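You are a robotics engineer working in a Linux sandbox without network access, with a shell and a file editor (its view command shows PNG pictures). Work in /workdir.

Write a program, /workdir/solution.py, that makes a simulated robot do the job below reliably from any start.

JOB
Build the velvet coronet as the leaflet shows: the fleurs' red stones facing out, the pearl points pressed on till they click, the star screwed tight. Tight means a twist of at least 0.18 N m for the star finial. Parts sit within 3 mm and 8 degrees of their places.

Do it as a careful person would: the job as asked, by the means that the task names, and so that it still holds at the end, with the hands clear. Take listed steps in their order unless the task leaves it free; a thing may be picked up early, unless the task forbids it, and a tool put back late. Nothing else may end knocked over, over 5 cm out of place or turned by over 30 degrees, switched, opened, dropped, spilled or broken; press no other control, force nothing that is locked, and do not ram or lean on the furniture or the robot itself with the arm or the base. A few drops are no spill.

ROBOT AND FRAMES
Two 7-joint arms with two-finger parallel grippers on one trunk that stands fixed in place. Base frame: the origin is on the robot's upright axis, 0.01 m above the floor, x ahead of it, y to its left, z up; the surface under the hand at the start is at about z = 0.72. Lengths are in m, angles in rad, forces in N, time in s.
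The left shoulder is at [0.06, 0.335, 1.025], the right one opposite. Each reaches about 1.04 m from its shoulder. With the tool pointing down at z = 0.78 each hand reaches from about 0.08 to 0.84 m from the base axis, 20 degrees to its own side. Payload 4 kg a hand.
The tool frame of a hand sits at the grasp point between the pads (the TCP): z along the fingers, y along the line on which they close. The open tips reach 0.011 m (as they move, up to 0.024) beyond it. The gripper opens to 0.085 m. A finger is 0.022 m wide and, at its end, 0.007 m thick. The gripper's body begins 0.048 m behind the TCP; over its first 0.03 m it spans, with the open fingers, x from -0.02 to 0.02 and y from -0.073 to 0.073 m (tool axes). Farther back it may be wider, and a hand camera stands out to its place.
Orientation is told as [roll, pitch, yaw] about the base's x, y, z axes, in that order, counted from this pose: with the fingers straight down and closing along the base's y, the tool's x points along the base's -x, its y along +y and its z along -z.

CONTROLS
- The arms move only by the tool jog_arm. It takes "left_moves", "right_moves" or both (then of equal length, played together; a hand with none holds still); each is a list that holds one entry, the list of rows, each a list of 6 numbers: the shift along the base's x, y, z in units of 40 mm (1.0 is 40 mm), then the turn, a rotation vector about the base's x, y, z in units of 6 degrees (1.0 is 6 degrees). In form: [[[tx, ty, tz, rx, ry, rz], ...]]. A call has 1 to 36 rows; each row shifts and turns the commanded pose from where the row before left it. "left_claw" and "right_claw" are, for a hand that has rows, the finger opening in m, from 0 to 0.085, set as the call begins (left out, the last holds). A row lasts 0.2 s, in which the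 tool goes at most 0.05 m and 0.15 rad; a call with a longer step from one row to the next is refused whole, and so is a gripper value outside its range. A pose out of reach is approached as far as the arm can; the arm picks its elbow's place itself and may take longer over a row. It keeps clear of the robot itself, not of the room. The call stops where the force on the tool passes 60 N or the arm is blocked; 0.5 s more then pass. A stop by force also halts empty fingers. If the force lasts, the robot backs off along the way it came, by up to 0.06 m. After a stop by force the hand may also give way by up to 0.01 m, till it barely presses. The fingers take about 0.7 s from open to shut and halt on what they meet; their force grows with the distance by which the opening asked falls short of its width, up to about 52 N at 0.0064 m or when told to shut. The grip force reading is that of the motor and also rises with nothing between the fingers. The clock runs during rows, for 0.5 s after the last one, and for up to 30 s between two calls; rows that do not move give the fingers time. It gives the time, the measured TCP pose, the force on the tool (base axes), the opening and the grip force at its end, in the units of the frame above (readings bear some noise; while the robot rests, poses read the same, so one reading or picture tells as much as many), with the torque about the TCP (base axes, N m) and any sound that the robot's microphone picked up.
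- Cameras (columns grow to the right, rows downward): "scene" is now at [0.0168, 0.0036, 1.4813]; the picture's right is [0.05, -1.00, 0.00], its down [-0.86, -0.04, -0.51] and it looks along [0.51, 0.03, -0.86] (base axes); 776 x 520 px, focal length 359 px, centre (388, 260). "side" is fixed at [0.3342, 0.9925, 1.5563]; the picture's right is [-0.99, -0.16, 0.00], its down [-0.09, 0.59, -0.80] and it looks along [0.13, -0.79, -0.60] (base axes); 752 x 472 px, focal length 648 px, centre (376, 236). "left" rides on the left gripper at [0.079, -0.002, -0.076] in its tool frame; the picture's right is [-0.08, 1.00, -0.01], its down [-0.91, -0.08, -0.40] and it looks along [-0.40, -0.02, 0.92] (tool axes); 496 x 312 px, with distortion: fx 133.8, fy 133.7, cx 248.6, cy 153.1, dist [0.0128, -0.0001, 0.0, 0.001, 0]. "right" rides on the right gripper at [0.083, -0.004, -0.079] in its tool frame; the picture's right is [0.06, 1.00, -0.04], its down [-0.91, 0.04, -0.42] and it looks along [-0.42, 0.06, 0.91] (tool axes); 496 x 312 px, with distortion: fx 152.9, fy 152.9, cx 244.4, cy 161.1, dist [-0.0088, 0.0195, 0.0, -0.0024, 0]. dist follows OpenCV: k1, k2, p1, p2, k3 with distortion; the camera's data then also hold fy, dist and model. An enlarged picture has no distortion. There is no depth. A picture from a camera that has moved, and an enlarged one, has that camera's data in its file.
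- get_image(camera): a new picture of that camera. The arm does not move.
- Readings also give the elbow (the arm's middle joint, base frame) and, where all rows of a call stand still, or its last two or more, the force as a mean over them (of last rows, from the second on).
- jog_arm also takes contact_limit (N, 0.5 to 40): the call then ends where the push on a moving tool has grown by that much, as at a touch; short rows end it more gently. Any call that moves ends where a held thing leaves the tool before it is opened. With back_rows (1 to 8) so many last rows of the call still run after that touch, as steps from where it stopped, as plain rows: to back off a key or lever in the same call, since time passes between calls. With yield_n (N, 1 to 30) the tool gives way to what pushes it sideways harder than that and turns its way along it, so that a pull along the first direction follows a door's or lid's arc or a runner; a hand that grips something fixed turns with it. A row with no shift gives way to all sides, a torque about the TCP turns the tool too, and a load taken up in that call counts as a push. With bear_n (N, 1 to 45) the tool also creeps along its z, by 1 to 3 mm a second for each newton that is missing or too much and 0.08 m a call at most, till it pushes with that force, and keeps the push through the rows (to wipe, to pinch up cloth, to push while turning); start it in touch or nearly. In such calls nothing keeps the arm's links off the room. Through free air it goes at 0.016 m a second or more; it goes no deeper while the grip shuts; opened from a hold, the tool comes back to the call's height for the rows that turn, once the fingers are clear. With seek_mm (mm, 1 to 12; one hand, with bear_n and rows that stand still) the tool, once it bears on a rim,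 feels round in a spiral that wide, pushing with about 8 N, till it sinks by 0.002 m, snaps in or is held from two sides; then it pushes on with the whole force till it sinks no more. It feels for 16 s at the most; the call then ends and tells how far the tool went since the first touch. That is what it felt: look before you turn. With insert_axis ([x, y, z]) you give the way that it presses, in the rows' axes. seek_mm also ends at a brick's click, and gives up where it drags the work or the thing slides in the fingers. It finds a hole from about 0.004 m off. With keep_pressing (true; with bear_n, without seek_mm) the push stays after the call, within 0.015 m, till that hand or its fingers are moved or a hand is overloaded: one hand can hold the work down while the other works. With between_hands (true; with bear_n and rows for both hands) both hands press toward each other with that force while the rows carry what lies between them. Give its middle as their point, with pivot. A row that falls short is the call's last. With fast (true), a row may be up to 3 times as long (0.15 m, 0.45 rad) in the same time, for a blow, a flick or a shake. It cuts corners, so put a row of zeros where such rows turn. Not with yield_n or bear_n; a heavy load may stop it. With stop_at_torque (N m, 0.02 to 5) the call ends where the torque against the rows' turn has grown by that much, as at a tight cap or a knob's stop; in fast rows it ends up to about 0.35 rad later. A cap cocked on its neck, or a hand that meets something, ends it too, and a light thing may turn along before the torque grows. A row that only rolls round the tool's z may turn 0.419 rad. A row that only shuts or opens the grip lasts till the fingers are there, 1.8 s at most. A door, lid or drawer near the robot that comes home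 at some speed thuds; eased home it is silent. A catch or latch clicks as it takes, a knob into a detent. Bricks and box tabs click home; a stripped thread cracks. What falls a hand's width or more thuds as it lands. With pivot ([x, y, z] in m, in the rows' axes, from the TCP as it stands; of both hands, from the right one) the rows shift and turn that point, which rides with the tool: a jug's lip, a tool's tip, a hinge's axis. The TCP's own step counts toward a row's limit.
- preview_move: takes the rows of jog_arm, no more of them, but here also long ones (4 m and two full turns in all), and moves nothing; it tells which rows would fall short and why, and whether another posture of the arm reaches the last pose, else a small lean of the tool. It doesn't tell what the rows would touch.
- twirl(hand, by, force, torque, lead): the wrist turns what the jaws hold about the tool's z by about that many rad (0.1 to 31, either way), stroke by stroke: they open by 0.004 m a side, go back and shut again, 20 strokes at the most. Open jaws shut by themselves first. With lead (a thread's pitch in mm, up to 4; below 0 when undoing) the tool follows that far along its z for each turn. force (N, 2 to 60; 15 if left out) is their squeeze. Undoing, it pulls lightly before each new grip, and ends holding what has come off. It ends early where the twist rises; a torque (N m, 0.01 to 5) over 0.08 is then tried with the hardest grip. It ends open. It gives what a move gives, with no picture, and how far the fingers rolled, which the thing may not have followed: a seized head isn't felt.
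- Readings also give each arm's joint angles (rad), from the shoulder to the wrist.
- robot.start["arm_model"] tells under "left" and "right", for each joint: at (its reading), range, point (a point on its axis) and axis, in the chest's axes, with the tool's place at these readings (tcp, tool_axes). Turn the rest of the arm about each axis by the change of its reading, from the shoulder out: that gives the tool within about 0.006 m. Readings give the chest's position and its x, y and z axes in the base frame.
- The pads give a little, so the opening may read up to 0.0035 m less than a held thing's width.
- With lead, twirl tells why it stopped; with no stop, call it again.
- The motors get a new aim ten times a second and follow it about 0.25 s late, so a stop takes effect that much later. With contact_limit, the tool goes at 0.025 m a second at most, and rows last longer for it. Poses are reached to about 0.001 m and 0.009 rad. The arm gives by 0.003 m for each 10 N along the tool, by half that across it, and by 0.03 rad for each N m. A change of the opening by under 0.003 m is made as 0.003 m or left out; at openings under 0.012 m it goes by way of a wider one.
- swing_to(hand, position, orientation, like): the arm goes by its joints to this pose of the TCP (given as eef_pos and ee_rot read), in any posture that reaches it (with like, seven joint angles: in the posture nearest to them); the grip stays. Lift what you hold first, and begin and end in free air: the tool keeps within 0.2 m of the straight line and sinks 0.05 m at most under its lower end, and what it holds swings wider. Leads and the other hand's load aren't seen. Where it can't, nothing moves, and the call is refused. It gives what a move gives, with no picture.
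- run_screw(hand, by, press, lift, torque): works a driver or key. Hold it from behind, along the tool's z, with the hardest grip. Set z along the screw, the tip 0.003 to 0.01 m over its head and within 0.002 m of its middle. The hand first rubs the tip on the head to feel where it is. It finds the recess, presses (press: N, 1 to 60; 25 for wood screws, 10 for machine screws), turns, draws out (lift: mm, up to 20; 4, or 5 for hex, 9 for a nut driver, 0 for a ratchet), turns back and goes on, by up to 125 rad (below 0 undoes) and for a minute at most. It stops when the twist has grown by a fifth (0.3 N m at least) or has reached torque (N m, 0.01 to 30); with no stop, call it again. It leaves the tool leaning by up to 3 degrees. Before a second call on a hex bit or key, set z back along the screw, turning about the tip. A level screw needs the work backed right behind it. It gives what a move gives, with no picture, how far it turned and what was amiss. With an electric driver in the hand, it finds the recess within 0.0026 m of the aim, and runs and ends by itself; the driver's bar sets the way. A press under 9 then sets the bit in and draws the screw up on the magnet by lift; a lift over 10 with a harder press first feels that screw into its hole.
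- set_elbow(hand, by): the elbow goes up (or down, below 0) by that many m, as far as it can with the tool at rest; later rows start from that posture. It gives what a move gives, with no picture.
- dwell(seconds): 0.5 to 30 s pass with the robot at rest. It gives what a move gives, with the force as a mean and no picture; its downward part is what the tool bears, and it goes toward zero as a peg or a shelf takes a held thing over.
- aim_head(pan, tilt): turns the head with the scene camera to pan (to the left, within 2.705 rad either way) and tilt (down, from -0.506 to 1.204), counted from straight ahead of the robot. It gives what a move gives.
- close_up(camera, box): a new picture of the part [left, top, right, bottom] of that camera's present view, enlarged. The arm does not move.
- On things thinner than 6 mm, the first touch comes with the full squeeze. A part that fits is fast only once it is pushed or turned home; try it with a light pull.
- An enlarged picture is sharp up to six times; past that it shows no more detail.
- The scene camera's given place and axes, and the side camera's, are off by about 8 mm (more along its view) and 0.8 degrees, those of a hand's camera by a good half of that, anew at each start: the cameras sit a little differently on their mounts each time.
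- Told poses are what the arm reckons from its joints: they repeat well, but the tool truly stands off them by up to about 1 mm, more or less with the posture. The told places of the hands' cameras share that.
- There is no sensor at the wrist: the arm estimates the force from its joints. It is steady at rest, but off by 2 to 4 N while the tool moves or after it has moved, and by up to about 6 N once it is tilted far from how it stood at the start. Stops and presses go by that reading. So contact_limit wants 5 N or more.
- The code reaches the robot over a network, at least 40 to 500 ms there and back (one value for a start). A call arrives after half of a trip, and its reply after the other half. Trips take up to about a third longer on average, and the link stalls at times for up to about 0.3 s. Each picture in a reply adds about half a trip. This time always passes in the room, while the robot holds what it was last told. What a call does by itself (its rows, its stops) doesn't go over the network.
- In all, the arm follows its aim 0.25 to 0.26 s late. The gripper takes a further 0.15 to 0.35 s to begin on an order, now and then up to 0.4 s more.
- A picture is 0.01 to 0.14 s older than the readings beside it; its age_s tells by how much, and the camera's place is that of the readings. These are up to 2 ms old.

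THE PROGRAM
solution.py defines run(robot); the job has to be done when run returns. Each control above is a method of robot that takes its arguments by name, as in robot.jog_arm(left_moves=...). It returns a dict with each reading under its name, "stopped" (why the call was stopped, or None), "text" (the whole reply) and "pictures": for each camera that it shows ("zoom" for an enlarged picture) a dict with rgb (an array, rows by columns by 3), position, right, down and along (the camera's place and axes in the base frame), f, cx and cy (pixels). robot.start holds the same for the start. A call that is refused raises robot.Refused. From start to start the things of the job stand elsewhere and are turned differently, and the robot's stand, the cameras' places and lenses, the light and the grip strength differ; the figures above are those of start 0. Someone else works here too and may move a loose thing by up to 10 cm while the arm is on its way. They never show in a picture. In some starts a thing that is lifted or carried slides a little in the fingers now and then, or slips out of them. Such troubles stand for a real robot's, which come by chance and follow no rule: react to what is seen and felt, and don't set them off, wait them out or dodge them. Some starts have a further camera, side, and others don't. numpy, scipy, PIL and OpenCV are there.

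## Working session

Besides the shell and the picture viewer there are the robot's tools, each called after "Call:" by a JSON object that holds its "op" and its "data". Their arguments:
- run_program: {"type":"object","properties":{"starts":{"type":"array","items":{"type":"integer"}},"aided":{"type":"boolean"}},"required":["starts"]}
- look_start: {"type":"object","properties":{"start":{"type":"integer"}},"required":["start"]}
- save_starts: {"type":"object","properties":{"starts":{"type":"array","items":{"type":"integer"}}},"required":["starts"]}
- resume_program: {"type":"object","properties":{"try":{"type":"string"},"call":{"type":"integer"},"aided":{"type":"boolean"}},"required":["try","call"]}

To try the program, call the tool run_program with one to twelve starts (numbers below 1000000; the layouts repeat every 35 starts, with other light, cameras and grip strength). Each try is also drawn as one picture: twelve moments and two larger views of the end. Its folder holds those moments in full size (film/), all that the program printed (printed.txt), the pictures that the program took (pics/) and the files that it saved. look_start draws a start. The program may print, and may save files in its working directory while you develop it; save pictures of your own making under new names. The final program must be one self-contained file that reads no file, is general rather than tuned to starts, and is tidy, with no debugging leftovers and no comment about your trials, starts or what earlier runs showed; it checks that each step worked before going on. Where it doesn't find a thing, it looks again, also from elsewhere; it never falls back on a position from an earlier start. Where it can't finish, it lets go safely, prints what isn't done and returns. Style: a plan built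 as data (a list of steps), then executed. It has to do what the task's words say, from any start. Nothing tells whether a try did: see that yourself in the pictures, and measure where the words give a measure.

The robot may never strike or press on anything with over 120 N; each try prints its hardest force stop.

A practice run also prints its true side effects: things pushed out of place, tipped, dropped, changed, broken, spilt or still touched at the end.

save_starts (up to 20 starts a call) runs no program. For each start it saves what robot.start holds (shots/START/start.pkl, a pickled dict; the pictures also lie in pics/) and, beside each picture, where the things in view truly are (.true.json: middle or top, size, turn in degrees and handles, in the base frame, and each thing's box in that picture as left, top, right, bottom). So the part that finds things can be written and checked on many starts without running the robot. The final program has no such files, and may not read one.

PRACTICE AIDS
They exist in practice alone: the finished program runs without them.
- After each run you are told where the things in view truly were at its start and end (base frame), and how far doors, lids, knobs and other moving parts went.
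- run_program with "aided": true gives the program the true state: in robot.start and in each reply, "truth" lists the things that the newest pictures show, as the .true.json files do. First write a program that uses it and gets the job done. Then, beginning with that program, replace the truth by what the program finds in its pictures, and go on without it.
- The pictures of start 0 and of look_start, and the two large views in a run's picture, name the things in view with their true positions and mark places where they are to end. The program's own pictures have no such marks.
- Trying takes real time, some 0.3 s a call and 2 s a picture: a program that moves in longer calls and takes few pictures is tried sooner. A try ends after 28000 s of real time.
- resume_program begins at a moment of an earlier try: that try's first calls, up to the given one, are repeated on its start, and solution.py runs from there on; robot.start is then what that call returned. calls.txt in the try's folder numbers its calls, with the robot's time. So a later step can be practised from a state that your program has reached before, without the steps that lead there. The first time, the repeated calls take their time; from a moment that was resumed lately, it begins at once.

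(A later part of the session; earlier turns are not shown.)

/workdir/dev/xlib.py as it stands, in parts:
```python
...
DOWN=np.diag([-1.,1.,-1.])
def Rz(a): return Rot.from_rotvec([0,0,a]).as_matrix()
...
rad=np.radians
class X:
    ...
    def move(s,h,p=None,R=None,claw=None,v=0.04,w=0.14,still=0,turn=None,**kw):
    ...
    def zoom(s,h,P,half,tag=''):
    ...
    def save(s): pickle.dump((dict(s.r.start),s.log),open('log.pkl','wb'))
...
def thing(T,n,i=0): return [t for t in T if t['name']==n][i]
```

```bash
cd /workdir && cat dev/devlib.py dev/xlib.py dev/m3.py dev/m5.py dev/m7.py tab.py
```

```text
import sys,glob,json,pickle,time,os
sys.path[:0]=['/workdir','/workdir/dev']
from mont import mont
for _f in sorted(glob.glob('/workdir/src/[a-y]_*.py')): exec(compile(open(_f).read(),_f,'exec'))
np.set_printoptions(precision=3,suppress=True,linewidth=200)
def loadpic(f):
    p=json.load(open(f[:-4]+'.json')); p['rgb']=cv2.imread(f)[...,::-1]; return p
def zooms(run): return [loadpic(f) for f in sorted(glob.glob(f'/workdir/runs/{run}*/pics/*_zoom.png'),key=lambda f:int(os.path.basename(f).split('_')[0]))]
def draw(model,view,local,up=2,im=None,crop=None):
    e=Edges(model,view,local,.001); s=e.support(local)
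    if im is None: im=cv2.resize(view.rgb.astype('u1')[...,::-1],None,fx=up,fy=up,interpolation=cv2.INTER_CUBIC)
    for p,q in zip(e.origin,s):
        c=tuple(int(v) for v in np.round(((p+.5)*up-.5)*16)); cv2.circle(im,c,14,(0,255,0) if q>.25 else (255,0,255),-1,cv2.LINE_AA,4)
    if crop and len(e.origin):
        c=(e.origin.min(0)+e.origin.max(0))/2*up; n=max(int(np.ptp(e.origin,axis=0).max()*up*1.25),40)
        im=cv2.resize(cv2.getRectSubPix(im,(n,n),tuple(c)),(crop,crop),interpolation=cv2.INTER_AREA)
    return im
def rectify(view,frame,xs,ys):
    X,Y=np.meshgrid(xs,ys); P=apply(frame,np.stack([X,Y,X*0],-1))
    return view.sample(view.project(P)).astype('u1')[...,::-1].copy()
def grid(view,frame,x0,x1,y0,y1,ppm,g=5,gamma=.75):
    xs=np.arange(x0,x1,1/ppm); ys=np.arange(y1,y0,-1/ppm); im=rectify(view,frame,xs*MM,ys*MM)
    im=(255*(im/255)**gamma).astype('u1')
    for x in range(int(np.ceil(x0/g))*g,x1,g):
        u=int(round((x-x0)*ppm)); im[::4,u]=(255,255,255); cv2.putText(im,str(x),(u+1,10),0,.35,(255,255,255))
    for y in range(int(np.floor(y0/g))*g+g,y1+1,g):
        v=int(round((y1-y)*ppm)); im[v,::4]=(255,255,255); cv2.putText(im,str(y),(0,v-1),0,.35,(255,255,255))
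    return im
def thing(T,n,i=0): return [t for t in T if t['name']==n][i]
def fitdims(make,dims,free,terms,doubt,x,widths,dd=1.5):
    """joint fit of model dimensions (mm) and pose values"""
    dims=dict(dims); x=np.array(x,float); d0=dict(dims)
    for width in widths:
        m=make(**dims); V=np.concatenate([s.points for s in m])
        dV=[(np.concatenate([s.points for s in make(**{**dims,k:dims[k]+.01})])-V) for k in free]
        off=np.cumsum([0]+[len(s.points) for s in m]); L=[]
        for view,place in terms:
            T=place(x); e=Edges(m,view,T,1.3*width); eye=inverse(T)[:3,3]
            rs=[s.rim(eye,3*e.grain) for s in m]
            a=np.concatenate([r[0]+o for r,o in zip(rs,off)]); b=np.concatenate([r[1]+o for r,o in zip(rs,off)]); t=np.concatenate([r[2] for r in rs])[:,None]
            from scipy.spatial import cKDTree
            if not len(e.origin): continue
            i=cKDTree(V[a]*(1-t)+V[b]*t).query(e.line.points)[1]; a,b,t=a[i],b[i],t[i]
            J=[e.travel(place(x+p))/1e-5 for p in np.eye(len(x))*1e-5]
            J+=[((view.pixels(apply(T,e.line.points+d[a]*(1-t)+d[b]*t))-e.origin)*e.normal).sum(1)/.01 for d in dV]
            L.append((e,np.stack(J,1)))
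        D=np.r_[doubt,[dd]*len(free)]; cur=np.r_[x,[dims[k]-d0[k] for k in free]]; st=np.zeros(len(D))
        for sh in np.geomspace(.6,.3,6):
            H=np.diag(D**-2.); g=-(cur+st)/D**2
            for e,J in L:
                bl=max(sh*width/e.grain,1); gap,w=e.pull(J@st,bl); W=J.T*w/(1+.1*bl**2); H+=W@J; g+=W@gap
            st+=np.linalg.solve(H,g)
        x+=st[:len(x)]
        for k,s in zip(free,st[len(x):]): dims[k]+=s
    sd=np.sqrt(np.diag(np.linalg.inv(H)))[len(x):]
    print(', '.join('%s=%.2f(%.2f)'%(k,dims[k],s) for k,s in zip(free,sd)))
    return dims,x
import numpy as np, pickle, time, cv2
from scipy.spatial.transform import Rotation as Rot
np.set_printoptions(precision=4,suppress=True,linewidth=200)
DOWN=np.diag([-1.,1.,-1.])
def Rz(a): return Rot.from_rotvec([0,0,a]).as_matrix()
def Ry(a): return Rot.from_rotvec([0,a,0]).as_matrix()
def Rx(a): return Rot.from_rotvec([a,0,0]).as_matrix()
rad=np.radians
class X:
    def __init__(s,robot):
        s.r=robot; s.last=robot.start; s.log=[]
        s.cam={}
        for h in ('left','right','scene'):
            p=robot.start['pictures'].get(h)
            if p is None:
                s.last=robot.get_image(camera=h); p=s.last['pictures'][h]
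            A=np.array([p['right'],p['down'],p['along']]).T
            if h=='scene': s.cam[h]=(np.array(p['position']),A,p)
            else:
                t,R=s.pose(h); s.cam[h]=(R.T@(p['position']-t),R.T@A,p)
        s.cmd={h:s.pose(h) for h in ('left','right')}
    def pose(s,h):
        return np.array(s.last[h+'_eef_pos']),Rot.from_euler('xyz',s.last[h+'_ee_rot']).as_matrix()@DOWN
    def move(s,h,p=None,R=None,claw=None,v=0.04,w=0.14,still=0,turn=None,**kw):
        p0,R0=s.pose(h)
        p=p0 if p is None else np.array(p,float); R=R0 if R is None else R
        rv=Rot.from_matrix(R@R0.T).as_rotvec()
        n=max(1,int(np.ceil(max(np.linalg.norm(p-p0)/v,np.linalg.norm(rv)/w))))
        row=list((p-p0)/n/0.04)+list(np.degrees(rv)/n/6)
        rows=[[float(x) for x in row]]*n+[[0.]*6]*still
        while rows:
            a={h+'_moves':[rows[:36]]}; rows=rows[36:]
            if claw is not None: a[h+'_claw']=claw
            s.last=s.r.jog_arm(**a,**kw)
            if s.last['stopped']: print('STOP',s.last['stopped']); break
        s.cmd[h]=s.pose(h) if s.last['stopped'] or 'bear_n' in kw else (p,R)
        return s.last
    def err(s,h):
        p,R=s.pose(h); return (p-s.cmd[h][0])*1000,Rot.from_matrix(R@s.cmd[h][1].T).as_rotvec()
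    def campose(s,h):
        c,A,p=s.cam[h]
        if h!='scene':
            t,R=s.pose(h); c=t+R@c; A=R@A
        return c,A,p
    def zoom(s,h,P,half,tag=''):
        c,A,p=s.campose(h)
        q=A.T@(np.array(P)-c); u=p['cx']+p['f']*q[0]/q[2]; v=p['cy']+p['f']*q[1]/q[2]
        H,W=p['rgb'].shape[:2]
        hh=min(max(p['f']*half/q[2],H/12),H/2); hw=hh*W/H
        u=np.clip(u,hw,W-hw); v=np.clip(v,hh,H-hh)
        box=[int(round(x)) for x in (u-hw,v-hh,u+hw,v+hh)]
        d=dict(s.last); d.update(s.r.close_up(camera=h,box=box)); d['cam']=h; d['tag']=tag; d['box']=box
        s.log.append(d); return d['pictures']['zoom']
    def save(s): pickle.dump((dict(s.r.start),s.log),open('log.pkl','wb'))
    def look(s,h,P,R,dist,off=0.):
        """camera at dist from P, which lies off rad from tool z toward the fingers"""
        c,A,p=s.cam[h]
        d=R@np.array([-np.sin(off),0,np.cos(off)])
        return np.array(P)-d*dist-R@c
def thing(T,n,i=0): return [t for t in T if t['name']==n][i]
from devlib import *
def band(ro=74.4,ri=67.8,top=37.5,bz=35,rw=73.0,fr=85,fz=9.5,fh=8.7,R=71,pr=6.06,pz=40.5,pinr=2.2,pinz=48.1,so=76.7,si=65.1,sw=9,sz=39,sb=18.7,gi=54.4,gy=8.4,gt=1.5,gf=2,gz=33,postr=3.73,pz1=138,pz2=146.8,tr=2.8,floor=15,bx=311.5,by=141.5):
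    m=ring([((ro+ri)/2+(ro-ri)/2*np.cos(a),bz+(top-bz)*np.sin(a)) for a in np.radians(np.arange(-30,211,30))],'gold')
    m+=plain(ring([(68.5,floor),(68.5,bz),(rw,bz),(rw,floor)],'gold'))
    m+=[lathe([(fr-6+6*np.cos(a),fz+fh*np.sin(a)) for a in np.radians([-70,-45,-20,0,20,40])],'white',96)]
    g=[Solid([(x,s*y,z) for x in (gi,66) for y,z in ((gy,gz-5),(gy+gt,gz-5),(gy+gf,gz),(gy+gf+gt,gz-.5))],'gold') for s in (-1,1)]
    m+=around([block((si,so),(-sw,sw),(sz-3,sz),'gold')]+g+plain([block((si,so),(-sw,sw),(sb,sz-2),'gold')]+[block((gi,67),(s*gy,s*(gy+gt)),(floor,gz-4.5),'gold') for s in(-1,1)]),4)
    m+=around(placed(shift(R),[disc(pr,pz-1.2,pz,'gold'),*plain([disc(4.7,floor,pz-1,'gold')]),lathe([(pinr,pz),(pinr,pinz-1.2),(pinr-1,pinz)],'steel',16)]),4,np.pi/4)
    m+=[lathe([(postr,floor),(postr,pz1),(tr,pz1+1)],'steel'),lathe([(tr,pz1),(tr,pz2-1),(tr-1,pz2)],'steel')]
    m+=[block((-bx,bx),(-by,by),(-.3,0),'felt')]
    return placed(scaled(MM),m)
import inspect
def defaults(f): return {k:v.default for k,v in inspect.signature(f).parameters.items()}
Bs=[shift(.476,.056,.7287)@turn(z=-101*DEG),shift(.483,.073,.748)@turn(z=-95*DEG)@scaled(1.0)]
def bp(b,x): return Bs[b]@nudge([*x[4*b:4*b+3],0,0,x[4*b+3]])@scaled(1 if b==0 else 654/623+x[8])
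Z4=zooms('004'); Z5=zooms('005')
if __name__=='__main__':
    dims=defaults(band)
    V0=[View(p) for p in zooms('003')[:13]]
    groups=[(0,V0),(0,[View(p) for p in zooms('002')[6:9]]),(1,[View(p) for p in Z4[:17]+Z4[21:29:2]]),(1,[View(p) for p in Z5[6:15]]),(1,[View(p) for p in Z5[:3]])]
    terms=[]
    for g,(b,vs) in enumerate(groups):
        for v in vs: terms.append((v,lambda x,v=v,g=g,b=b:inverse(v.told@nudge(x[9+6*g:15+6*g]))@bp(b,x)))
    doubt=[.001,.001,.001,.01]*2+[.002]+([.005]*3+[.01]*3)*len(groups)
    _,x=pickle.load(open('dev/band.pkl','rb'))
    dims,x=fitdims(band,dims,[k for k in dims if k not in('floor','sb','rw')],terms,doubt,x,[.003,.002,.002,.001,.001,.0007])
    print(x*1000); pickle.dump((dims,x),open('dev/band2.pkl','wb'))
    m=band(**dims)
    print([round(Edges(m,v,p(x),.001).support(p(x)).mean().item(),2) for v,p in terms])
from m4 import *
def mm(m): return placed(scaled(MM),m)
def star(R=16.7,r=8,c=20.5,t=3.2,hr=7.5,h1=10,hr2=5.5,h2=16):
    a=np.radians([0,36,-36]); p=plate([(0,-2),(0,R),(r*np.sin(a[1]),r*np.cos(a[1])),(-r*np.sin(a[1]),r*np.cos(a[1]))],t,'gold')
    return mm([s for i in range(5) for s in placed(shift(z=c)@turn(y=i*72*DEG),[p])]+[lathe([(hr,0),(hr,h1),(hr2,h2)],'gold')])
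def pearl(r=6.8,c=26.3,br=6,h1=8,nr=3.3,h2=19.5,hr=2.8):
    return mm([ball(r,c,'white'),lathe([(br,0),(br,h1),(nr,h2)],'gold'),hole(hr,0)])
def collar(r=15,r2=11,h=9.4,e=1.7,hr=4.2):
    return mm([lathe([(r2,0),(r,h/2-e),(r,h/2+e),(r2,h)],'gold'),hole(hr,0),hole(hr,h)])
def orb(r=14.7,h=26.4,br=15.4,e=1.5,hr=4.2):
    z=np.sin(np.linspace(-1,1,13)*np.arcsin(h/2/r))*r
    return mm([lathe(zip(np.sqrt(r*r-z*z),z+h/2),'blue'),disc(br,h/2-e,h/2+e,'gold'),hole(hr,0),hole(hr,h)])
def dome(r0=51,r1=51,z1=12,r2=46,z2=28,r3=34,z3=43,r4=12,z4=53,nr=8,h=73.5,fr=10.5,fz=53.5,hr=4.2):
    return mm([lathe([(r0,0),(r1,z1),(r2,z2),(r3,z3),(r4,z4)],'velvet'),disc(nr,fz,h,'gold'),lathe([(fr,fz),(nr,fz+2.5)],'gold'),hole(hr,h)])
def fleur(t=2,h=59.3,a1=6.3,b1=52,a2=8.2,b2=44,a3=6,b3=35,x1=5,z1=35.5,x2=10.5,z2=40.5,x3=15.5,z3=40,x4=19.3,z4=34.5,x5=17.5,z5=27.5,x6=12,z6=24.8,x7=5,z7=28,w=9.2,w0=14.5,w1=18,w2=21,tw=5.8,tt=2.5,sr=5.2,sz=30,sy=3,sh=5.5):
    m=[plate(both_sides([(0,h),(a1,b1),(a2,b2),(a3,b3),(4.5,27)]),t,'gold'),plate(both_sides([(4.7,18),(4.7,33)]),t,'gold'),plate(both_sides([(w,w0),(w,w1),(4.7,w2)]),t,'gold'),plate(both_sides([(tw,0),(tw,w0+.3)]),tt,'gold')]
    m+=around([plate([(x1,z1),(x2,z2),(x3,z3),(x4,z4),(x5,z5),(x6,z6),(x7,z7),(3,31)],t,'gold')],2)
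    m+=placed(shift(z=sz)@turn(x=-np.pi/2),[lathe([(sr,sy),(3,sh)],'red',12)])
    return mm(m)
def arch(paint,x0=58.7,z1=40,x2=56.3,z2=56,x3=49.5,z3=70.5,x4=37,z4=81,x5=24.5,z6=76.5,t=1.8,w=6.5,r=11.8,h0=74.5,h1=80.3,hr=4.2):
    P=np.array([(x0,0),(x0,z1),(x2,z2),(x3,z3),(x4,z4),(x5,z4),(9,z6)]); m=[]
    for a,b in zip(P,P[1:]):
        d=unit(b-a); n=d[::-1]*(t,-t); m.append(plate([a+n,a-n,b+n+.4*d,b-n+.4*d],w,paint))
    return mm(around(m,2)+[disc(r,h0,h1,paint),hole(hr,h0),hole(hr,h1)])
import functools
if __name__!="__main__": R4j=[]
jobs=[('star',star,{},at(267,80),R4[17:21],0),('orb',orb,{},at(291,-11),R4[21:25],0),('collar',collar,{},at(293,-83),R4[25:29],0),
('pearl',pearl,{},at(243.6,-78.3,72-90)@shift(z=.0065)@turn(y=88*DEG)@shift(z=-.0165),R4[29:33],1),('pearl',pearl,{},at(243.6,-78.3,72+180)@shift(z=.0065)@turn(y=88*DEG)@shift(z=-.0165),R4[29:33],1),
('fleur',fleur,{},at(120.5,-103,104),R4[33:37],0),('dome',dome,{},at(-213,-68),L5[15:23],0),
('silver',functools.partial(arch,'steel'),{},at(-213,38),L5[23:31],0),('gold',functools.partial(arch,'gold'),dict(z1=43,z2=60,z3=75.5,z4=86.8,z6=82.3,h0=80.3,h1=86.1),at(-213,99),L5[31:39],0)]
if __name__=='__main__':
    ims=[]
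    for n,mk,d0,T,vs,free in jobs:
        d={**defaults(mk),**d0}; terms=[(v,lambda y,v=v:inverse(v.pose)@T@nudge(y)) for v in vs]
        doubt=[.003,.003,.003,.1,.1,.1] if free else [.003,.003,.0001,.005,.005,.1]
        f=fit([(mk(**d),v,p) for v,p in terms],doubt,.005); print(n,f.values*1000,f.score)
        if f.score<.2: continue
        d,y=fitdims(mk,d,list(d),terms,doubt,f.values,[.002,.0015,.001,.001,.0005,.0005],dd=1. if n!='dome' else 3); print(y*1000)
        ims+=[draw(mk(**d),v,p(y),crop=330) for v,p in terms[:3 if len(vs)<5 else 5:1 if len(vs)<5 else 2]]
    mont(ims,6,'view/a.png')
from m5 import *
def dome(r0=50.5,z0=1,r1=51,z1=12,r2=47,z2=27,r3=37,z3=41,r4=20,z4=50,nr=8.6,h=73.5,fr=11,fz=50.5,hr=4.3):
    return mm([lathe([(r0,z0),(r1,z1),(r2,z2),(r3,z3),(r4,z4)],'velvet'),disc(nr,fz,h,'gold'),lathe([(fr,fz),(nr,fz+2.5)],'gold'),hole(hr,h)])
def orb(r0=15.5,r1=14.3,r2=11.3,r3=7.5,h=26.5,br=16.1,e=1.34,hr=4.39):
    p=[(r0,0),(r1,5.5),(r2,10.5),(r3,h/2)]
    return mm([lathe([(r,h/2+s*z) for r,z in p for s in (-1,1)],'blue'),disc(br,h/2-e,h/2+e,'gold'),hole(hr,0),hole(hr,h)])
def beads(paint,r=2.4,**k):
    return mm(around([s for i in range(len(k)//2) for s in placed(shift(k[f'x{i}']),[ball(r,k[f'z{i}'],paint,12)])],2))
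def sil(**k): return plain(arch('steel',59.2,41.5,57.2,55,50,70.9,37.75,81.3,24.8,75.9,1.85,6.66,11.86,73.7,79.3,4.4))+beads('blue',**k)
def gol(**k): return plain(arch('gold',59.2,41.5,57.2,60.7,50,76.6,37.75,87,24.8,81.6,1.85,6.66,11.86,79.4,85,4.4))+beads('white',**k)
bd=dict(r=2.4,x0=26.7,z0=84,x1=35.7,z1=84,x2=44,z2=79.5,x3=51,z3=73.5,x4=55.5,z4=65,x5=59,z5=57)
jobs=[('orb',orb,defaults(orb),at(290.5,-10.6),R4[21:25]),('collar',collar,{**defaults(collar),'r2':9,'h':9.6},at(293,-83),R4[25:29]),('dome',dome,defaults(dome),at(-213,-69.5),L5[15:23]),
('s',sil,bd,at(-212.5,38.6),L5[23:31]),('g',gol,{k:v+5.7*(k[0]=='z') for k,v in bd.items()},at(-212.2,100.2),L5[31:39])]
ims=[]
for n,mk,d,T,vs in jobs:
    terms=[(v,lambda y,v=v:inverse(v.pose)@T@nudge(y)) for v in vs]
    doubt=np.array([.003,.003,.0001,.005,.005,.1])*(1 if len(n)>1 else .001)
    d,y=fitdims(mk,d,list(d),terms,doubt,np.zeros(6),[.003,.002,.0015,.001,.001,.0005,.0005],dd=1. if n!='dome' else 3); print(y*1000)
    ims+=[draw(mk(**d),v,p(y),crop=330) for v,p in terms[1:4 if len(vs)<5 else 7:1 if len(vs)<5 else 2]]
mont(ims,6,'view/a.png',.8)
import json,numpy as np,glob,sys,pickle
for s in map(int,sys.argv[1:]):
    T=json.load(open(f'shots/{s}/pics/000_scene.true.json'))['things']
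    b=[t for t in T if t['name']=='coronet band'][0]
    a=np.radians(b['yaw']); R=np.array([[np.cos(a),np.sin(a)],[-np.sin(a),np.cos(a)]])
    d=pickle.load(open(f'shots/{s}/start.pkl','rb'))
    print('start',s,b['centre'],b['yaw'],b['size'],b['foot_top_z'],[(k,p['f'],p['rgb'].shape[:2],p.get('model')) for k,p in d['pictures'].items()],len(T))
    k=b['size'][0]/.168
    for t in T:
        if t is b or t['name']=='coronet board': continue
        p=R@(np.array(t['centre'][:2])-b['centre'][:2])/k
        yaw=(t['yaw']-b['yaw']+180)%360-180
        if t['tilt']==0 and yaw in(0,-180) and ((abs(p[0]+.212)<.003) or abs(p[0]-.145)<.003): continue
        if s<7: continue
        print('   %-13s %5d %5d z%3d yaw%4d tilt%4d'%(t['name'],p[0]*1000,p[1]*1000,round((t['centre'][2]-b['foot_top_z'][0])*1000),yaw,t['tilt']))
```

View /workdir/start0/pics/000_scene.png

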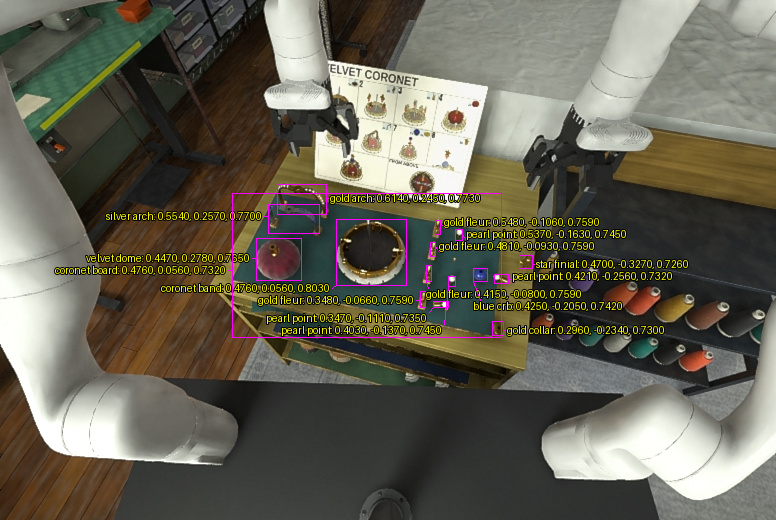

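```bash
cd /workdir && python3 -c "
import json
d=json.load(open('shots/0/pics/000_scene.true.json'))
print({k:v for k,v in d.items() if k!='things'})
for t in d['things']: print(t)
"; ls runs/002_start0/pics | head -30; cat mont.py; cat dev/m4.py; python3 -c "
import pickle
d=pickle.load(open('shots/0/start.pkl','rb'))
print(d.keys()); print(d['arm_model'])
"
```

```text
{'time_s': 0.0}
{'name': 'coronet band', 'centre': [0.476, 0.056, 0.803], 'size': [0.168, 0.168, 0.148], 'yaw': -101.0, 'tilt': 0, 'foot_top_z': [0.729, 0.876], 'box': [336, 219, 406, 285]}
{'name': 'velvet dome', 'centre': [0.447, 0.278, 0.765], 'size': [0.104, 0.104, 0.074], 'yaw': -101.0, 'tilt': 0, 'foot_top_z': [0.729, 0.802], 'box': [256, 238, 301, 280]}
{'name': 'silver arch', 'centre': [0.554, 0.257, 0.77], 'size': [0.122, 0.024, 0.083], 'yaw': -101.0, 'tilt': 0, 'foot_top_z': [0.729, 0.811], 'box': [268, 204, 319, 233]}
{'name': 'gold arch', 'centre': [0.614, 0.245, 0.773], 'size': [0.122, 0.024, 0.088], 'yaw': -101.0, 'tilt': 0, 'foot_top_z': [0.729, 0.817], 'box': [277, 184, 326, 214]}
{'name': 'gold fleur', 'centre': [0.348, -0.066, 0.759], 'size': [0.008, 0.039, 0.059], 'yaw': 82.0, 'tilt': 0, 'foot_top_z': [0.73, 0.789], 'box': [420, 291, 425, 307]}
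{'name': 'gold fleur', 'centre': [0.415, -0.08, 0.759], 'size': [0.008, 0.039, 0.059], 'yaw': 79.0, 'tilt': 0, 'foot_top_z': [0.73, 0.789], 'box': [426, 265, 431, 281]}
{'name': 'gold fleur', 'centre': [0.481, -0.093, 0.759], 'size': [0.008, 0.039, 0.059], 'yaw': 79.0, 'tilt': 0, 'foot_top_z': [0.73, 0.789], 'box': [430, 242, 435, 256]}
{'name': 'gold fleur', 'centre': [0.548, -0.106, 0.759], 'size': [0.008, 0.039, 0.059], 'yaw': 79.0, 'tilt': 0, 'foot_top_z': [0.73, 0.789], 'box': [435, 220, 440, 234]}
{'name': 'gold collar', 'centre': [0.296, -0.234, 0.73], 'size': [0.03, 0.03, 0.009], 'yaw': 133.0, 'tilt': 28, 'foot_top_z': [0.715, 0.744], 'box': [492, 321, 503, 335]}
{'name': 'blue orb', 'centre': [0.425, -0.205, 0.742], 'size': [0.031, 0.031, 0.026], 'yaw': -101.0, 'tilt': 0, 'foot_top_z': [0.729, 0.755], 'box': [473, 268, 487, 281]}
{'name': 'pearl point', 'centre': [0.347, -0.111, 0.735], 'size': [0.014, 0.014, 0.033], 'yaw': 94.0, 'tilt': 88, 'foot_top_z': [0.728, 0.742], 'box': [433, 301, 448, 307]}
{'name': 'pearl point', 'centre': [0.403, -0.137, 0.745], 'size': [0.014, 0.014, 0.033], 'yaw': -101.0, 'tilt': 0, 'foot_top_z': [0.729, 0.762], 'box': [448, 276, 455, 286]}
{'name': 'pearl point', 'centre': [0.421, -0.256, 0.732], 'size': [0.014, 0.014, 0.033], 'yaw': -102.0, 'tilt': 69, 'foot_top_z': [0.719, 0.744], 'box': [494, 274, 508, 283]}
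{'name': 'pearl point', 'centre': [0.537, -0.163, 0.745], 'size': [0.014, 0.014, 0.033], 'yaw': -101.0, 'tilt': 0, 'foot_top_z': [0.729, 0.762], 'box': [455, 229, 462, 240]}
{'name': 'star finial', 'centre': [0.47, -0.327, 0.726], 'size': [0.032, 0.015, 0.037], 'yaw': -119.0, 'tilt': 100, 'foot_top_z': [0.714, 0.739], 'box': [519, 255, 532, 268]}
{'name': 'coronet board', 'centre': [0.476, 0.056, 0.732], 'size': [0.623, 0.283, 0.024], 'yaw': -101.0, 'tilt': 0, 'foot_top_z': [0.72, 0.744], 'box': [232, 193, 501, 337]}
000_left.json
000_left.png
000_right.json
000_right.png
000_scene.json
000_scene.png
000_side.json
000_side.png
002_scene.json
002_scene.png
003_zoom.json
003_zoom.png
004_zoom.json
004_zoom.png
005_zoom.json
005_zoom.png
006_zoom.json
006_zoom.png
007_zoom.json
007_zoom.png
008_zoom.json
008_zoom.png
009_zoom.json
009_zoom.png
010_zoom.json
010_zoom.png
011_zoom.json
011_zoom.png
012_zoom.json
012_zoom.png
import cv2,numpy as np,sys
def mont(ims,cols,out,scale=1):
    ims=[cv2.imread(i) if isinstance(i,str) else i for i in ims]
    if scale!=1: ims=[cv2.resize(i,None,fx=scale,fy=scale,interpolation=cv2.INTER_AREA if scale<1 else cv2.INTER_CUBIC) for i in ims]
    h=max(i.shape[0] for i in ims);w=max(i.shape[1] for i in ims)
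    rows=(len(ims)+cols-1)//cols
    M=np.zeros((rows*h,cols*w,3),np.uint8)
    for k,i in enumerate(ims):
        if i.ndim==2: i=cv2.cvtColor(i,cv2.COLOR_GRAY2BGR)
        M[k//cols*h:k//cols*h+i.shape[0],k%cols*w:k%cols*w+i.shape[1]]=i
    cv2.imwrite(out,M)
if __name__=='__main__':
    mont(sys.argv[3:],int(sys.argv[1]),'/workdir/view/a.png',float(sys.argv[2]))
from m3 import *
dims,x=pickle.load(open('dev/band2.pkl','rb'))
B=bp(1,x); k=654/623+x[8]
R4=[View(p,nudge(x[21:27])) for p in Z4]; L5=[View(p,nudge(x[27:33])) for p in Z5]; R5=[View(p,nudge(x[21:27])) for p in Z5];S5=[View(p,nudge(x[33:39])) for p in Z5]
UP=turn(x=np.pi/2)
def at(px,py,yaw=0): return B@shift(px*MM,py*MM)@turn(z=yaw*DEG)
if __name__=='__main__':
    print([ (n,apply(inverse(B),p)*1000) for n,p in dict(fl=[.366,-.043,.748],col=[.373,-.226,.753],orb=[.448,-.23,.762],pe=[.382,-.175,.755],st=[.545,-.212,.767]).items()])
    a=[grid(R4[18],at(265,80)@shift(y=-.0027)@UP,-20,20,-5,65,9),grid(R4[38],at(145,34,90)@shift(y=.002)@UP,-25,25,-5,65,9),grid(R4[34],at(120,-101,104)@shift(y=.002)@UP,-25,25,-5,65,9),grid(R4[36],at(120,-101,104)@shift(y=-.002)@UP,-25,25,-5,65,9)]
    b=[grid(L5[25],at(-212,38)@shift(y=-.006)@UP,-70,70,-5,95,6),grid(L5[33],at(-212,99)@shift(y=-.006)@UP,-70,70,-5,95,6)]
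    mont([np.hstack(a),np.hstack(b)],1,'view/a.png')
dict_keys(['stopped', 'text', 'clock', 'left_eef_pos', 'left_ee_rot', 'left_force', 'left_ft_torque', 'left_opening', 'left_grip_force', 'left_joint angles', 'left_elbow', 'right_eef_pos', 'right_ee_rot', 'right_force', 'right_ft_torque', 'right_opening', 'right_grip_force', 'right_joint angles', 'right_elbow', 'chest position', 'chest axes', 'head pan, tilt', 'pictures', 'arm_model'])
{'left': {'at': [0.02147, 0.55833, -0.63879, 1.28666, 0.32585, 1.4001, 2.49966], 'range': [[-3.05433, 3.05433], [-2.19911, 2.19911], [-3.05433, 3.05433], [0.03491, 2.53073], [-3.05433, 3.05433], [-2.04204, 2.04204], [-3.05433, 3.05433]], 'point': [[0.06, 0.33, -0.1284], [0.0601, 0.3354, 0.0], [0.1717, 0.3394, 0.1784], [0.2798, 0.3319, 0.3589], [0.4411, 0.204, 0.3253], [0.5246, 0.1415, 0.3073], [0.5244, 0.1413, 0.1398]], 'axis': [[0.0, 0.0, -1.0], [0.0214, 0.9998, 0.0], [0.5297, -0.0113, 0.8481], [0.5228, 0.7918, -0.3159], [0.7897, -0.5894, -0.1705], [0.5981, 0.8014, -0.0005], [-0.0008, 0.0, -1.0]], 'slides': [False, False, False, False, False, False, False], 'tcp': [0.5243, 0.1413, -0.0022], 'tool_axes': [[-1.0, -0.0008, 0.0008], [-0.0008, 1.0, 0.0], [-0.0008, 0.0, -1.0]]}, 'right': {'at': [-0.74979, 0.72187, -1.52786, 1.63014, 0.72309, 1.49365, 2.31029], 'range': [[-3.05433, 3.05433], [-2.19911, 2.19911], [-3.05433, 3.05433], [0.03491, 2.53073], [-3.05433, 3.05433], [-2.04204, 2.04204], [-3.05433, 3.05433]], 'point': [[0.06, -0.33, -0.1284], [0.0563, -0.3339, 0.0], [0.1537, -0.4333, 0.1579], [0.2522, -0.5246, 0.32], [0.3894, -0.368, 0.309], [0.4608, -0.2901, 0.3013], [0.4611, -0.2894, 0.1339]], 'axis': [[0.0, 0.0, 1.0], [0.6815, 0.7318, 0.0], [-0.4836, 0.4504, -0.7505], [-0.5195, 0.5424, 0.6602], [-0.6745, -0.7347, 0.0728], [-0.7366, 0.6763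, 0.0004], [-0.0026, -0.0034, 1.0]], 'slides': [False, False, False, False, False, False, False], 'tcp': [0.4614, -0.2889, -0.0082], 'tool_axes': [[-1.0, 0.0033, -0.0026], [0.0033, 1.0, 0.0034], [0.0026, 0.0034, -1.0]]}}
```

```bash
cd /workdir && python3 tab.py 7 8 9 10 11 12 13 14 15 16 17 18 19 | cut -c1-150
```

```text
start 7 [0.454, 0.066, 0.809] -76.0 [0.171, 0.171, 0.15] [0.734, 0.884] [('scene', 291.4, (520, 776), None), ('right', 124.8, (312, 496), 'radial'), (
   gold collar     265   -79 z  5 yaw   0 tilt   0
   blue orb        358   -43 z  5 yaw-145 tilt   0
   pearl point     257  -120 z  7 yaw-122 tilt  88
   pearl point     372    22 z -2 yaw -37 tilt  88
   pearl point     328  -117 z -2 yaw -42 tilt  88
   pearl point     201   102 z 17 yaw   0 tilt   0
   star finial     265    80 z 19 yaw   0 tilt   0
   coronet leaflet   -27   289 z124 yaw   4 tilt   0
start 8 [0.479, 0.057, 0.808] -76.0 [0.175, 0.175, 0.154] [0.731, 0.885] [('scene', 366.5, (520, 776), None), ('right', 121.2, (312, 496), 'radial'), 
   gold fleur      131  -104 z 31 yaw 166 tilt   0
   gold collar     246  -101 z  5 yaw  44 tilt   0
   blue orb        266     0 z 14 yaw   0 tilt   0
   pearl point     323   -54 z -2 yaw 105 tilt  88
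   pearl point     301   -14 z  7 yaw 103 tilt  88
   pearl point     323  -105 z -2 yaw-106 tilt  88
   pearl point     342   139 z -2 yaw-178 tilt  88
   star finial     327    33 z -3 yaw-117 tilt 100
start 9 [0.483, 0.073, 0.825] -95.0 [0.176, 0.176, 0.155] [0.748, 0.903] [('scene', 361.6, (520, 776), None), ('right', 138.9, (312, 496), 'radial'), 
   gold fleur      120  -101 z 31 yaw-166 tilt   0
   gold collar     293   -79 z  5 yaw-137 tilt   0
   blue orb        291    -8 z 14 yaw 138 tilt   0
   pearl point     178  -106 z  7 yaw 129 tilt  88
   pearl point     209  -122 z  7 yaw-114 tilt  88
   pearl point     244   -75 z  7 yaw  72 tilt  88
   pearl point     301   125 z  7 yaw  52 tilt  88
   star finial     265    82 z 19 yaw   0 tilt   0
start 10 [0.453, 0.159, 0.805] -77.0 [0.169, 0.169, 0.149] [0.731, 0.879] [('scene', 365.5, (520, 776), None), ('right', 186.1, (312, 496), 'radial'),
   gold fleur      119  -105 z 29 yaw 173 tilt   0
   gold collar     335  -118 z -4 yaw-120 tilt   0
   blue orb        332    69 z  4 yaw -51 tilt   0
   pearl point     335   -47 z -2 yaw 106 tilt  88
   pearl point     340     2 z -2 yaw -51 tilt  88
   pearl point     203    35 z 16 yaw   0 tilt   0
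   pearl point     203   103 z 16 yaw   0 tilt   0
   star finial     297   154 z -1 yaw -97 tilt  88
start 11 [0.553, 0.008, 0.823] -97.0 [0.178, 0.178, 0.156] [0.745, 0.901] [('scene', 317.5, (520, 776), None), ('right', 145.4, (312, 496), 'radial'),
   gold arch      -296   126 z 42 yaw 121 tilt   4
   gold fleur      156   -96 z 31 yaw-169 tilt   0
   gold collar     296   -20 z  5 yaw-171 tilt   0
   blue orb        265     0 z 14 yaw   0 tilt   0
   pearl point     303  -120 z  7 yaw  20 tilt  87
   pearl point     287   -78 z  7 yaw 111 tilt  88
   pearl point     258  -106 z  7 yaw-138 tilt  88
   pearl point     202   100 z 17 yaw   0 tilt   0
   star finial     292   142 z  2 yaw  51 tilt  80
start 12 [0.64, 0.056, 0.82] -127.0 [0.166, 0.166, 0.146] [0.746, 0.893] [('scene', 324.4, (520, 776), None), ('right', 146.4, (312, 496), 'radial'), 
   gold fleur      158   -98 z 30 yaw 175 tilt   0
   gold collar     294  -115 z  5 yaw-134 tilt   0
   blue orb        339    77 z  5 yaw-157 tilt   0
   pearl point     299    21 z  7 yaw -33 tilt  88
   pearl point     343   -64 z -1 yaw  54 tilt  88
   pearl point     333   -96 z -1 yaw  35 tilt  88
   pearl point     365    -3 z -1 yaw 169 tilt  88
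   star finial     363   115 z -2 yaw   0 tilt 100
start 13 [0.623, 0.02, 0.822] -101.0 [0.168, 0.168, 0.148] [0.748, 0.895] [('scene', 393.2, (520, 776), None), ('right', 146.2, (312, 496), 'radial'),
   gold arch      -282   142 z 40 yaw -82 tilt   4
   gold fleur      155   -94 z 30 yaw 174 tilt   0
   gold collar     266   -79 z  5 yaw   0 tilt   0
   blue orb        296     6 z 13 yaw  49 tilt   0
   pearl point     189   -94 z  6 yaw-121 tilt  88
   pearl point     253  -120 z  6 yaw  18 tilt  88
   pearl point     202    34 z 17 yaw   0 tilt   0
   pearl point     355    52 z -2 yaw  93 tilt  88
   star finial     308   158 z -3 yaw -29 tilt 100
start 14 [0.466, 0.047, 0.821] -79.0 [0.168, 0.168, 0.147] [0.748, 0.895] [('scene', 330.6, (520, 776), None), ('right', 155.2, (312, 496), 'radial'),
   gold collar     343  -127 z -4 yaw -17 tilt   0
   blue orb        344    -6 z  4 yaw  90 tilt   0
   pearl point     330    78 z -2 yaw 102 tilt  88
   pearl point     301    36 z  6 yaw-167 tilt  88
   pearl point     203    33 z 16 yaw   0 tilt   0
   pearl point     349    37 z -2 yaw 132 tilt  88
   star finial     346   144 z -3 yaw 164 tilt 100
start 15 [0.572, -0.02, 0.813] -93.0 [0.168, 0.168, 0.147] [0.74, 0.887] [('scene', 345.1, (520, 776), None), ('right', 134.1, (312, 496), 'radial'), 
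   gold arch      -306    50 z 44 yaw  90 tilt   0
   gold fleur      118  -104 z 29 yaw-164 tilt   0
   gold collar     281  -141 z  4 yaw-108 tilt   0
   blue orb        265    -2 z 13 yaw   0 tilt   0
   pearl point     336   -70 z -2 yaw -99 tilt  88
   pearl point     313   -64 z  3 yaw  18 tilt  69
   pearl point     204  -122 z  6 yaw 128 tilt  88
   pearl point     341    84 z -2 yaw 150 tilt  88
   star finial     364    64 z -3 yaw 149 tilt 100
start 16 [0.461, 0.037, 0.818] -96.0 [0.175, 0.175, 0.154] [0.742, 0.895] [('scene', 291.2, (520, 776), None), ('right', 157.3, (312, 496), 'radial'),
   gold fleur      124   -93 z 31 yaw-180 tilt   0
   gold collar     266   -81 z  5 yaw   0 tilt   0
   blue orb        266     0 z 13 yaw   0 tilt   0
   pearl point     279  -126 z  6 yaw -91 tilt  88
   pearl point     344   -81 z -2 yaw-140 tilt  88
   pearl point     203    32 z 17 yaw   0 tilt   0
   pearl point     317   129 z  3 yaw  34 tilt  69
   star finial     336     4 z -3 yaw 158 tilt 100
start 17 [0.574, 0.057, 0.816] -100.0 [0.174, 0.174, 0.153] [0.74, 0.893] [('scene', 316.8, (520, 776), None), ('right', 194.0, (312, 496), 'radial'),
   velvet dome    -303  -103 z 38 yaw -58 tilt   0
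   gold fleur      163  -103 z 31 yaw 179 tilt   0
   gold collar     220   -93 z  5 yaw -29 tilt   0
   blue orb        325    72 z  7 yaw -65 tilt  12
   pearl point     302    26 z  7 yaw 102 tilt  88
   pearl point     336   -98 z -2 yaw 165 tilt  88
   pearl point     203    32 z 17 yaw   0 tilt   0
   pearl point     202   100 z 17 yaw   0 tilt   0
   star finial     329   151 z -3 yaw 171 tilt 100
start 18 [0.588, 0.017, 0.817] -80.0 [0.17, 0.17, 0.149] [0.742, 0.891] [('scene', 389.5, (520, 776), None), ('right', 151.0, (312, 496), 'radial'), (
   gold arch      -289   159 z 36 yaw-150 tilt   0
   gold collar     264   -81 z  5 yaw   0 tilt   0
   blue orb        309    22 z 13 yaw  38 tilt   0
   pearl point     214  -118 z 17 yaw -28 tilt   0
   pearl point     186  -119 z  7 yaw -87 tilt  88
   pearl point     346  -126 z -2 yaw 143 tilt  88
   pearl point     338   134 z -2 yaw -25 tilt  88
   star finial     265    78 z 19 yaw   0 tilt   0
start 19 [0.458, -0.071, 0.822] -89.0 [0.17, 0.17, 0.15] [0.747, 0.897] [('scene', 314.8, (520, 776), None), ('right', 201.1, (312, 496), 'radial'), (
   gold arch      -266   137 z 40 yaw -94 tilt   4
   gold fleur      116   -93 z 30 yaw 165 tilt   0
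   gold collar     318  -120 z  2 yaw  53 tilt  36
   blue orb        311   -38 z 13 yaw -62 tilt   0
   pearl point     332    19 z -2 yaw   0 tilt  88
   pearl point     336    63 z -2 yaw-121 tilt  88
   pearl point     203    33 z 17 yaw   0 tilt   0
   pearl point     203   101 z 17 yaw   0 tilt   0
   star finial     336   123 z -3 yaw 138 tilt 100
```

```bash
cd /workdir && python3 mont.py 2 0.8 runs/002_start0/pics/00[3-6]_zoom.png
```

```text
(no output)
```

View /workdir/view/a.png

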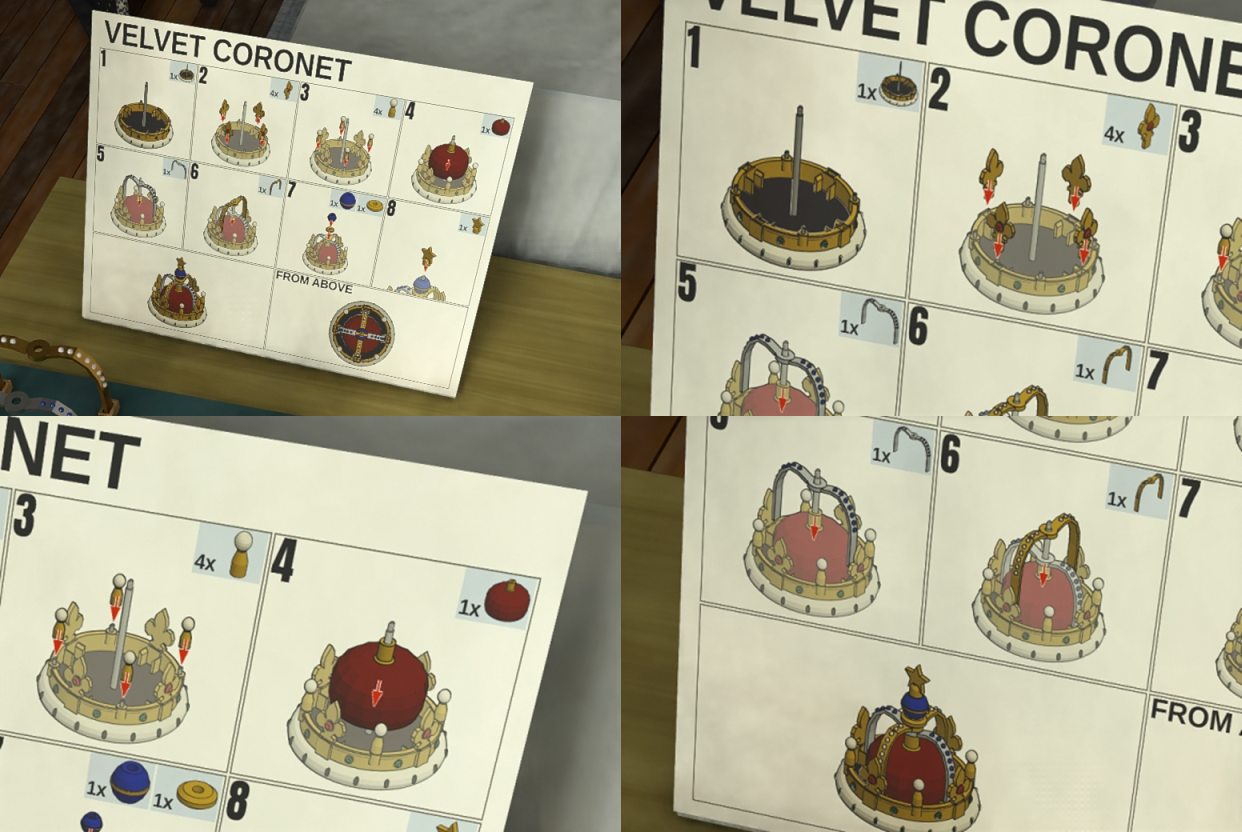

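```bash
cd /workdir && cat > dev/x4.py <<'EOF'
def run(robot):
    x=X(robot); T=robot.start['truth']
    if isinstance(T,dict): T=T['things']
    b=thing(T,'coronet band'); k=b['size'][2]/.1478; yaw=rad(b['yaw']); z0=b['foot_top_z'][0]
    O=np.array([*b['centre'][:2],z0])
    def P(px,py,pz): return O+Rz(yaw)@np.array([px,py,pz])*k*1e-3
    def Rt(a): return Rz(yaw+np.pi/2+rad(a))@DOWN   # a=0: closes along board x
    def say(tag,h):
        l=x.last; p=Rz(-yaw)@(np.array(l[h+'_eef_pos'])-O)/k*1e3
        print(tag,'t%.0f'%l['clock'],p.round(1),'F',l[h+'_force'],'T',l[h+'_ft_torque'],'op',l[h+'_opening'],l[h+'_grip_force'],l['stopped'],{a:l[a] for a in l if a not in robot.start and a!='truth'})
    def at(n,i=0):
        t=thing(T,n,i); return np.array([*t['centre'][:2],t['foot_top_z'][0]])
    def carry(h,src,gz,a0,op,dst,a1,top,tag,press=None,high=215,release=True):
        up=np.array([0,0,1e-3*k])
        s=src+up*gz
        x.move(h,[s[0],s[1],z0+high*1e-3],Rt(a0),claw=op)
        x.move(h,s+up*40); x.move(h,s,v=.01); say(tag+' at',h)
        x.move(h,claw=0.); say(tag+' grip',h)
        x.move(h,s+up*20,v=.008); say(tag+' lift',h)
        x.move(h,[s[0],s[1],z0+high*1e-3])
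        d=P(dst[0],dst[1],top+gz+5)
        x.move(h,[d[0],d[1],z0+high*1e-3],Rt(a1)); x.move(h,d); x.move(h,d,Rt(a1)); say(tag+' hover',h)
        x.zoom(h,P(dst[0],dst[1],top+10),.045,tag); x.zoom('scene',P(dst[0],dst[1],top),.03,tag)
        x.move(h,P(dst[0],dst[1],dst[2]+gz-6),v=.003,contact_limit=10.); say(tag+' seat(%.1f)'%(dst[2]+gz),h)
        if press:
            for f in press:
                x.move(h,still=6,bear_n=f); say(tag+' bear %d'%f,h)
        x.zoom(h,P(dst[0],dst[1],top+10),.045,tag)
        if not release: return
        x.move(h,claw=op); say(tag+' open',h)
        x.move(h,[d[0],d[1],z0+high*1e-3])
    x.move('left',[.4,.45,1.08])
    F=sorted([t for t in T if t['name']=='gold fleur'],key=lambda t:t['centre'][0])
    src=np.array([*F[1]['centre'][:2],F[1]['foot_top_z'][0]])+Rz(yaw)@[.0018,0,0]
    carry('right',src,72,0,.02,(-70.9,0,26),0,40.4,'fleur',high=250)
    i=[i for i,t in enumerate([t for t in T if t['name']=='pearl point']) if t['tilt']==0][0]
    carry('right',at('pearl point',i),42,0,.03,(50.2,-50.2,42),0,49.8,'pearl',press=[15,22,30,38])
    x.move('right',[.4,-.45,1.08])
    carry('left',at('velvet dome'),87,0,.035,(0,0,19),0,148,'dome',high=270)
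    for n,a,tag in(('silver arch',0,'silver'),('gold arch',-90,'gold')):
        o=Rz(rad(a))@[-31,0,0]
        carry('left',at(n)+Rz(yaw)@[-.031*k,0,0],97+5.7*(a!=0),90,.03,(o[0],o[1],19),90+a,95,tag,high=290)
    x.move('left',[.4,.45,1.08])
    carry('right',at('gold collar'),24.5,0,.045,(0,0,104),0,148,'collar')
    carry('right',at('blue orb'),29,0,.05,(0,0,113.5),0,148,'orb')
    carry('right',at('star finial'),42,-90,.025,(0,0,140),0,148,'star',release=False,high=230)
    for i in range(4):
        x.last=robot.twirl(hand='right',by=6.28,lead=2.,torque=.25,force=30); say('twirl','right'); print(x.last['text'][:300] if 'truth' not in x.last['text'][:300] else '')
        x.zoom('right',P(0,0,150),.04,'tw')
    x.move('right',P(0,0,260)); x.move('right',[.4,-.45,1.08]); x.zoom('scene',P(0,0,80),.12)
    x.save()
EOF
cat dev/xlib.py dev/x4.py > solution.py
```

```text
(no output)
```

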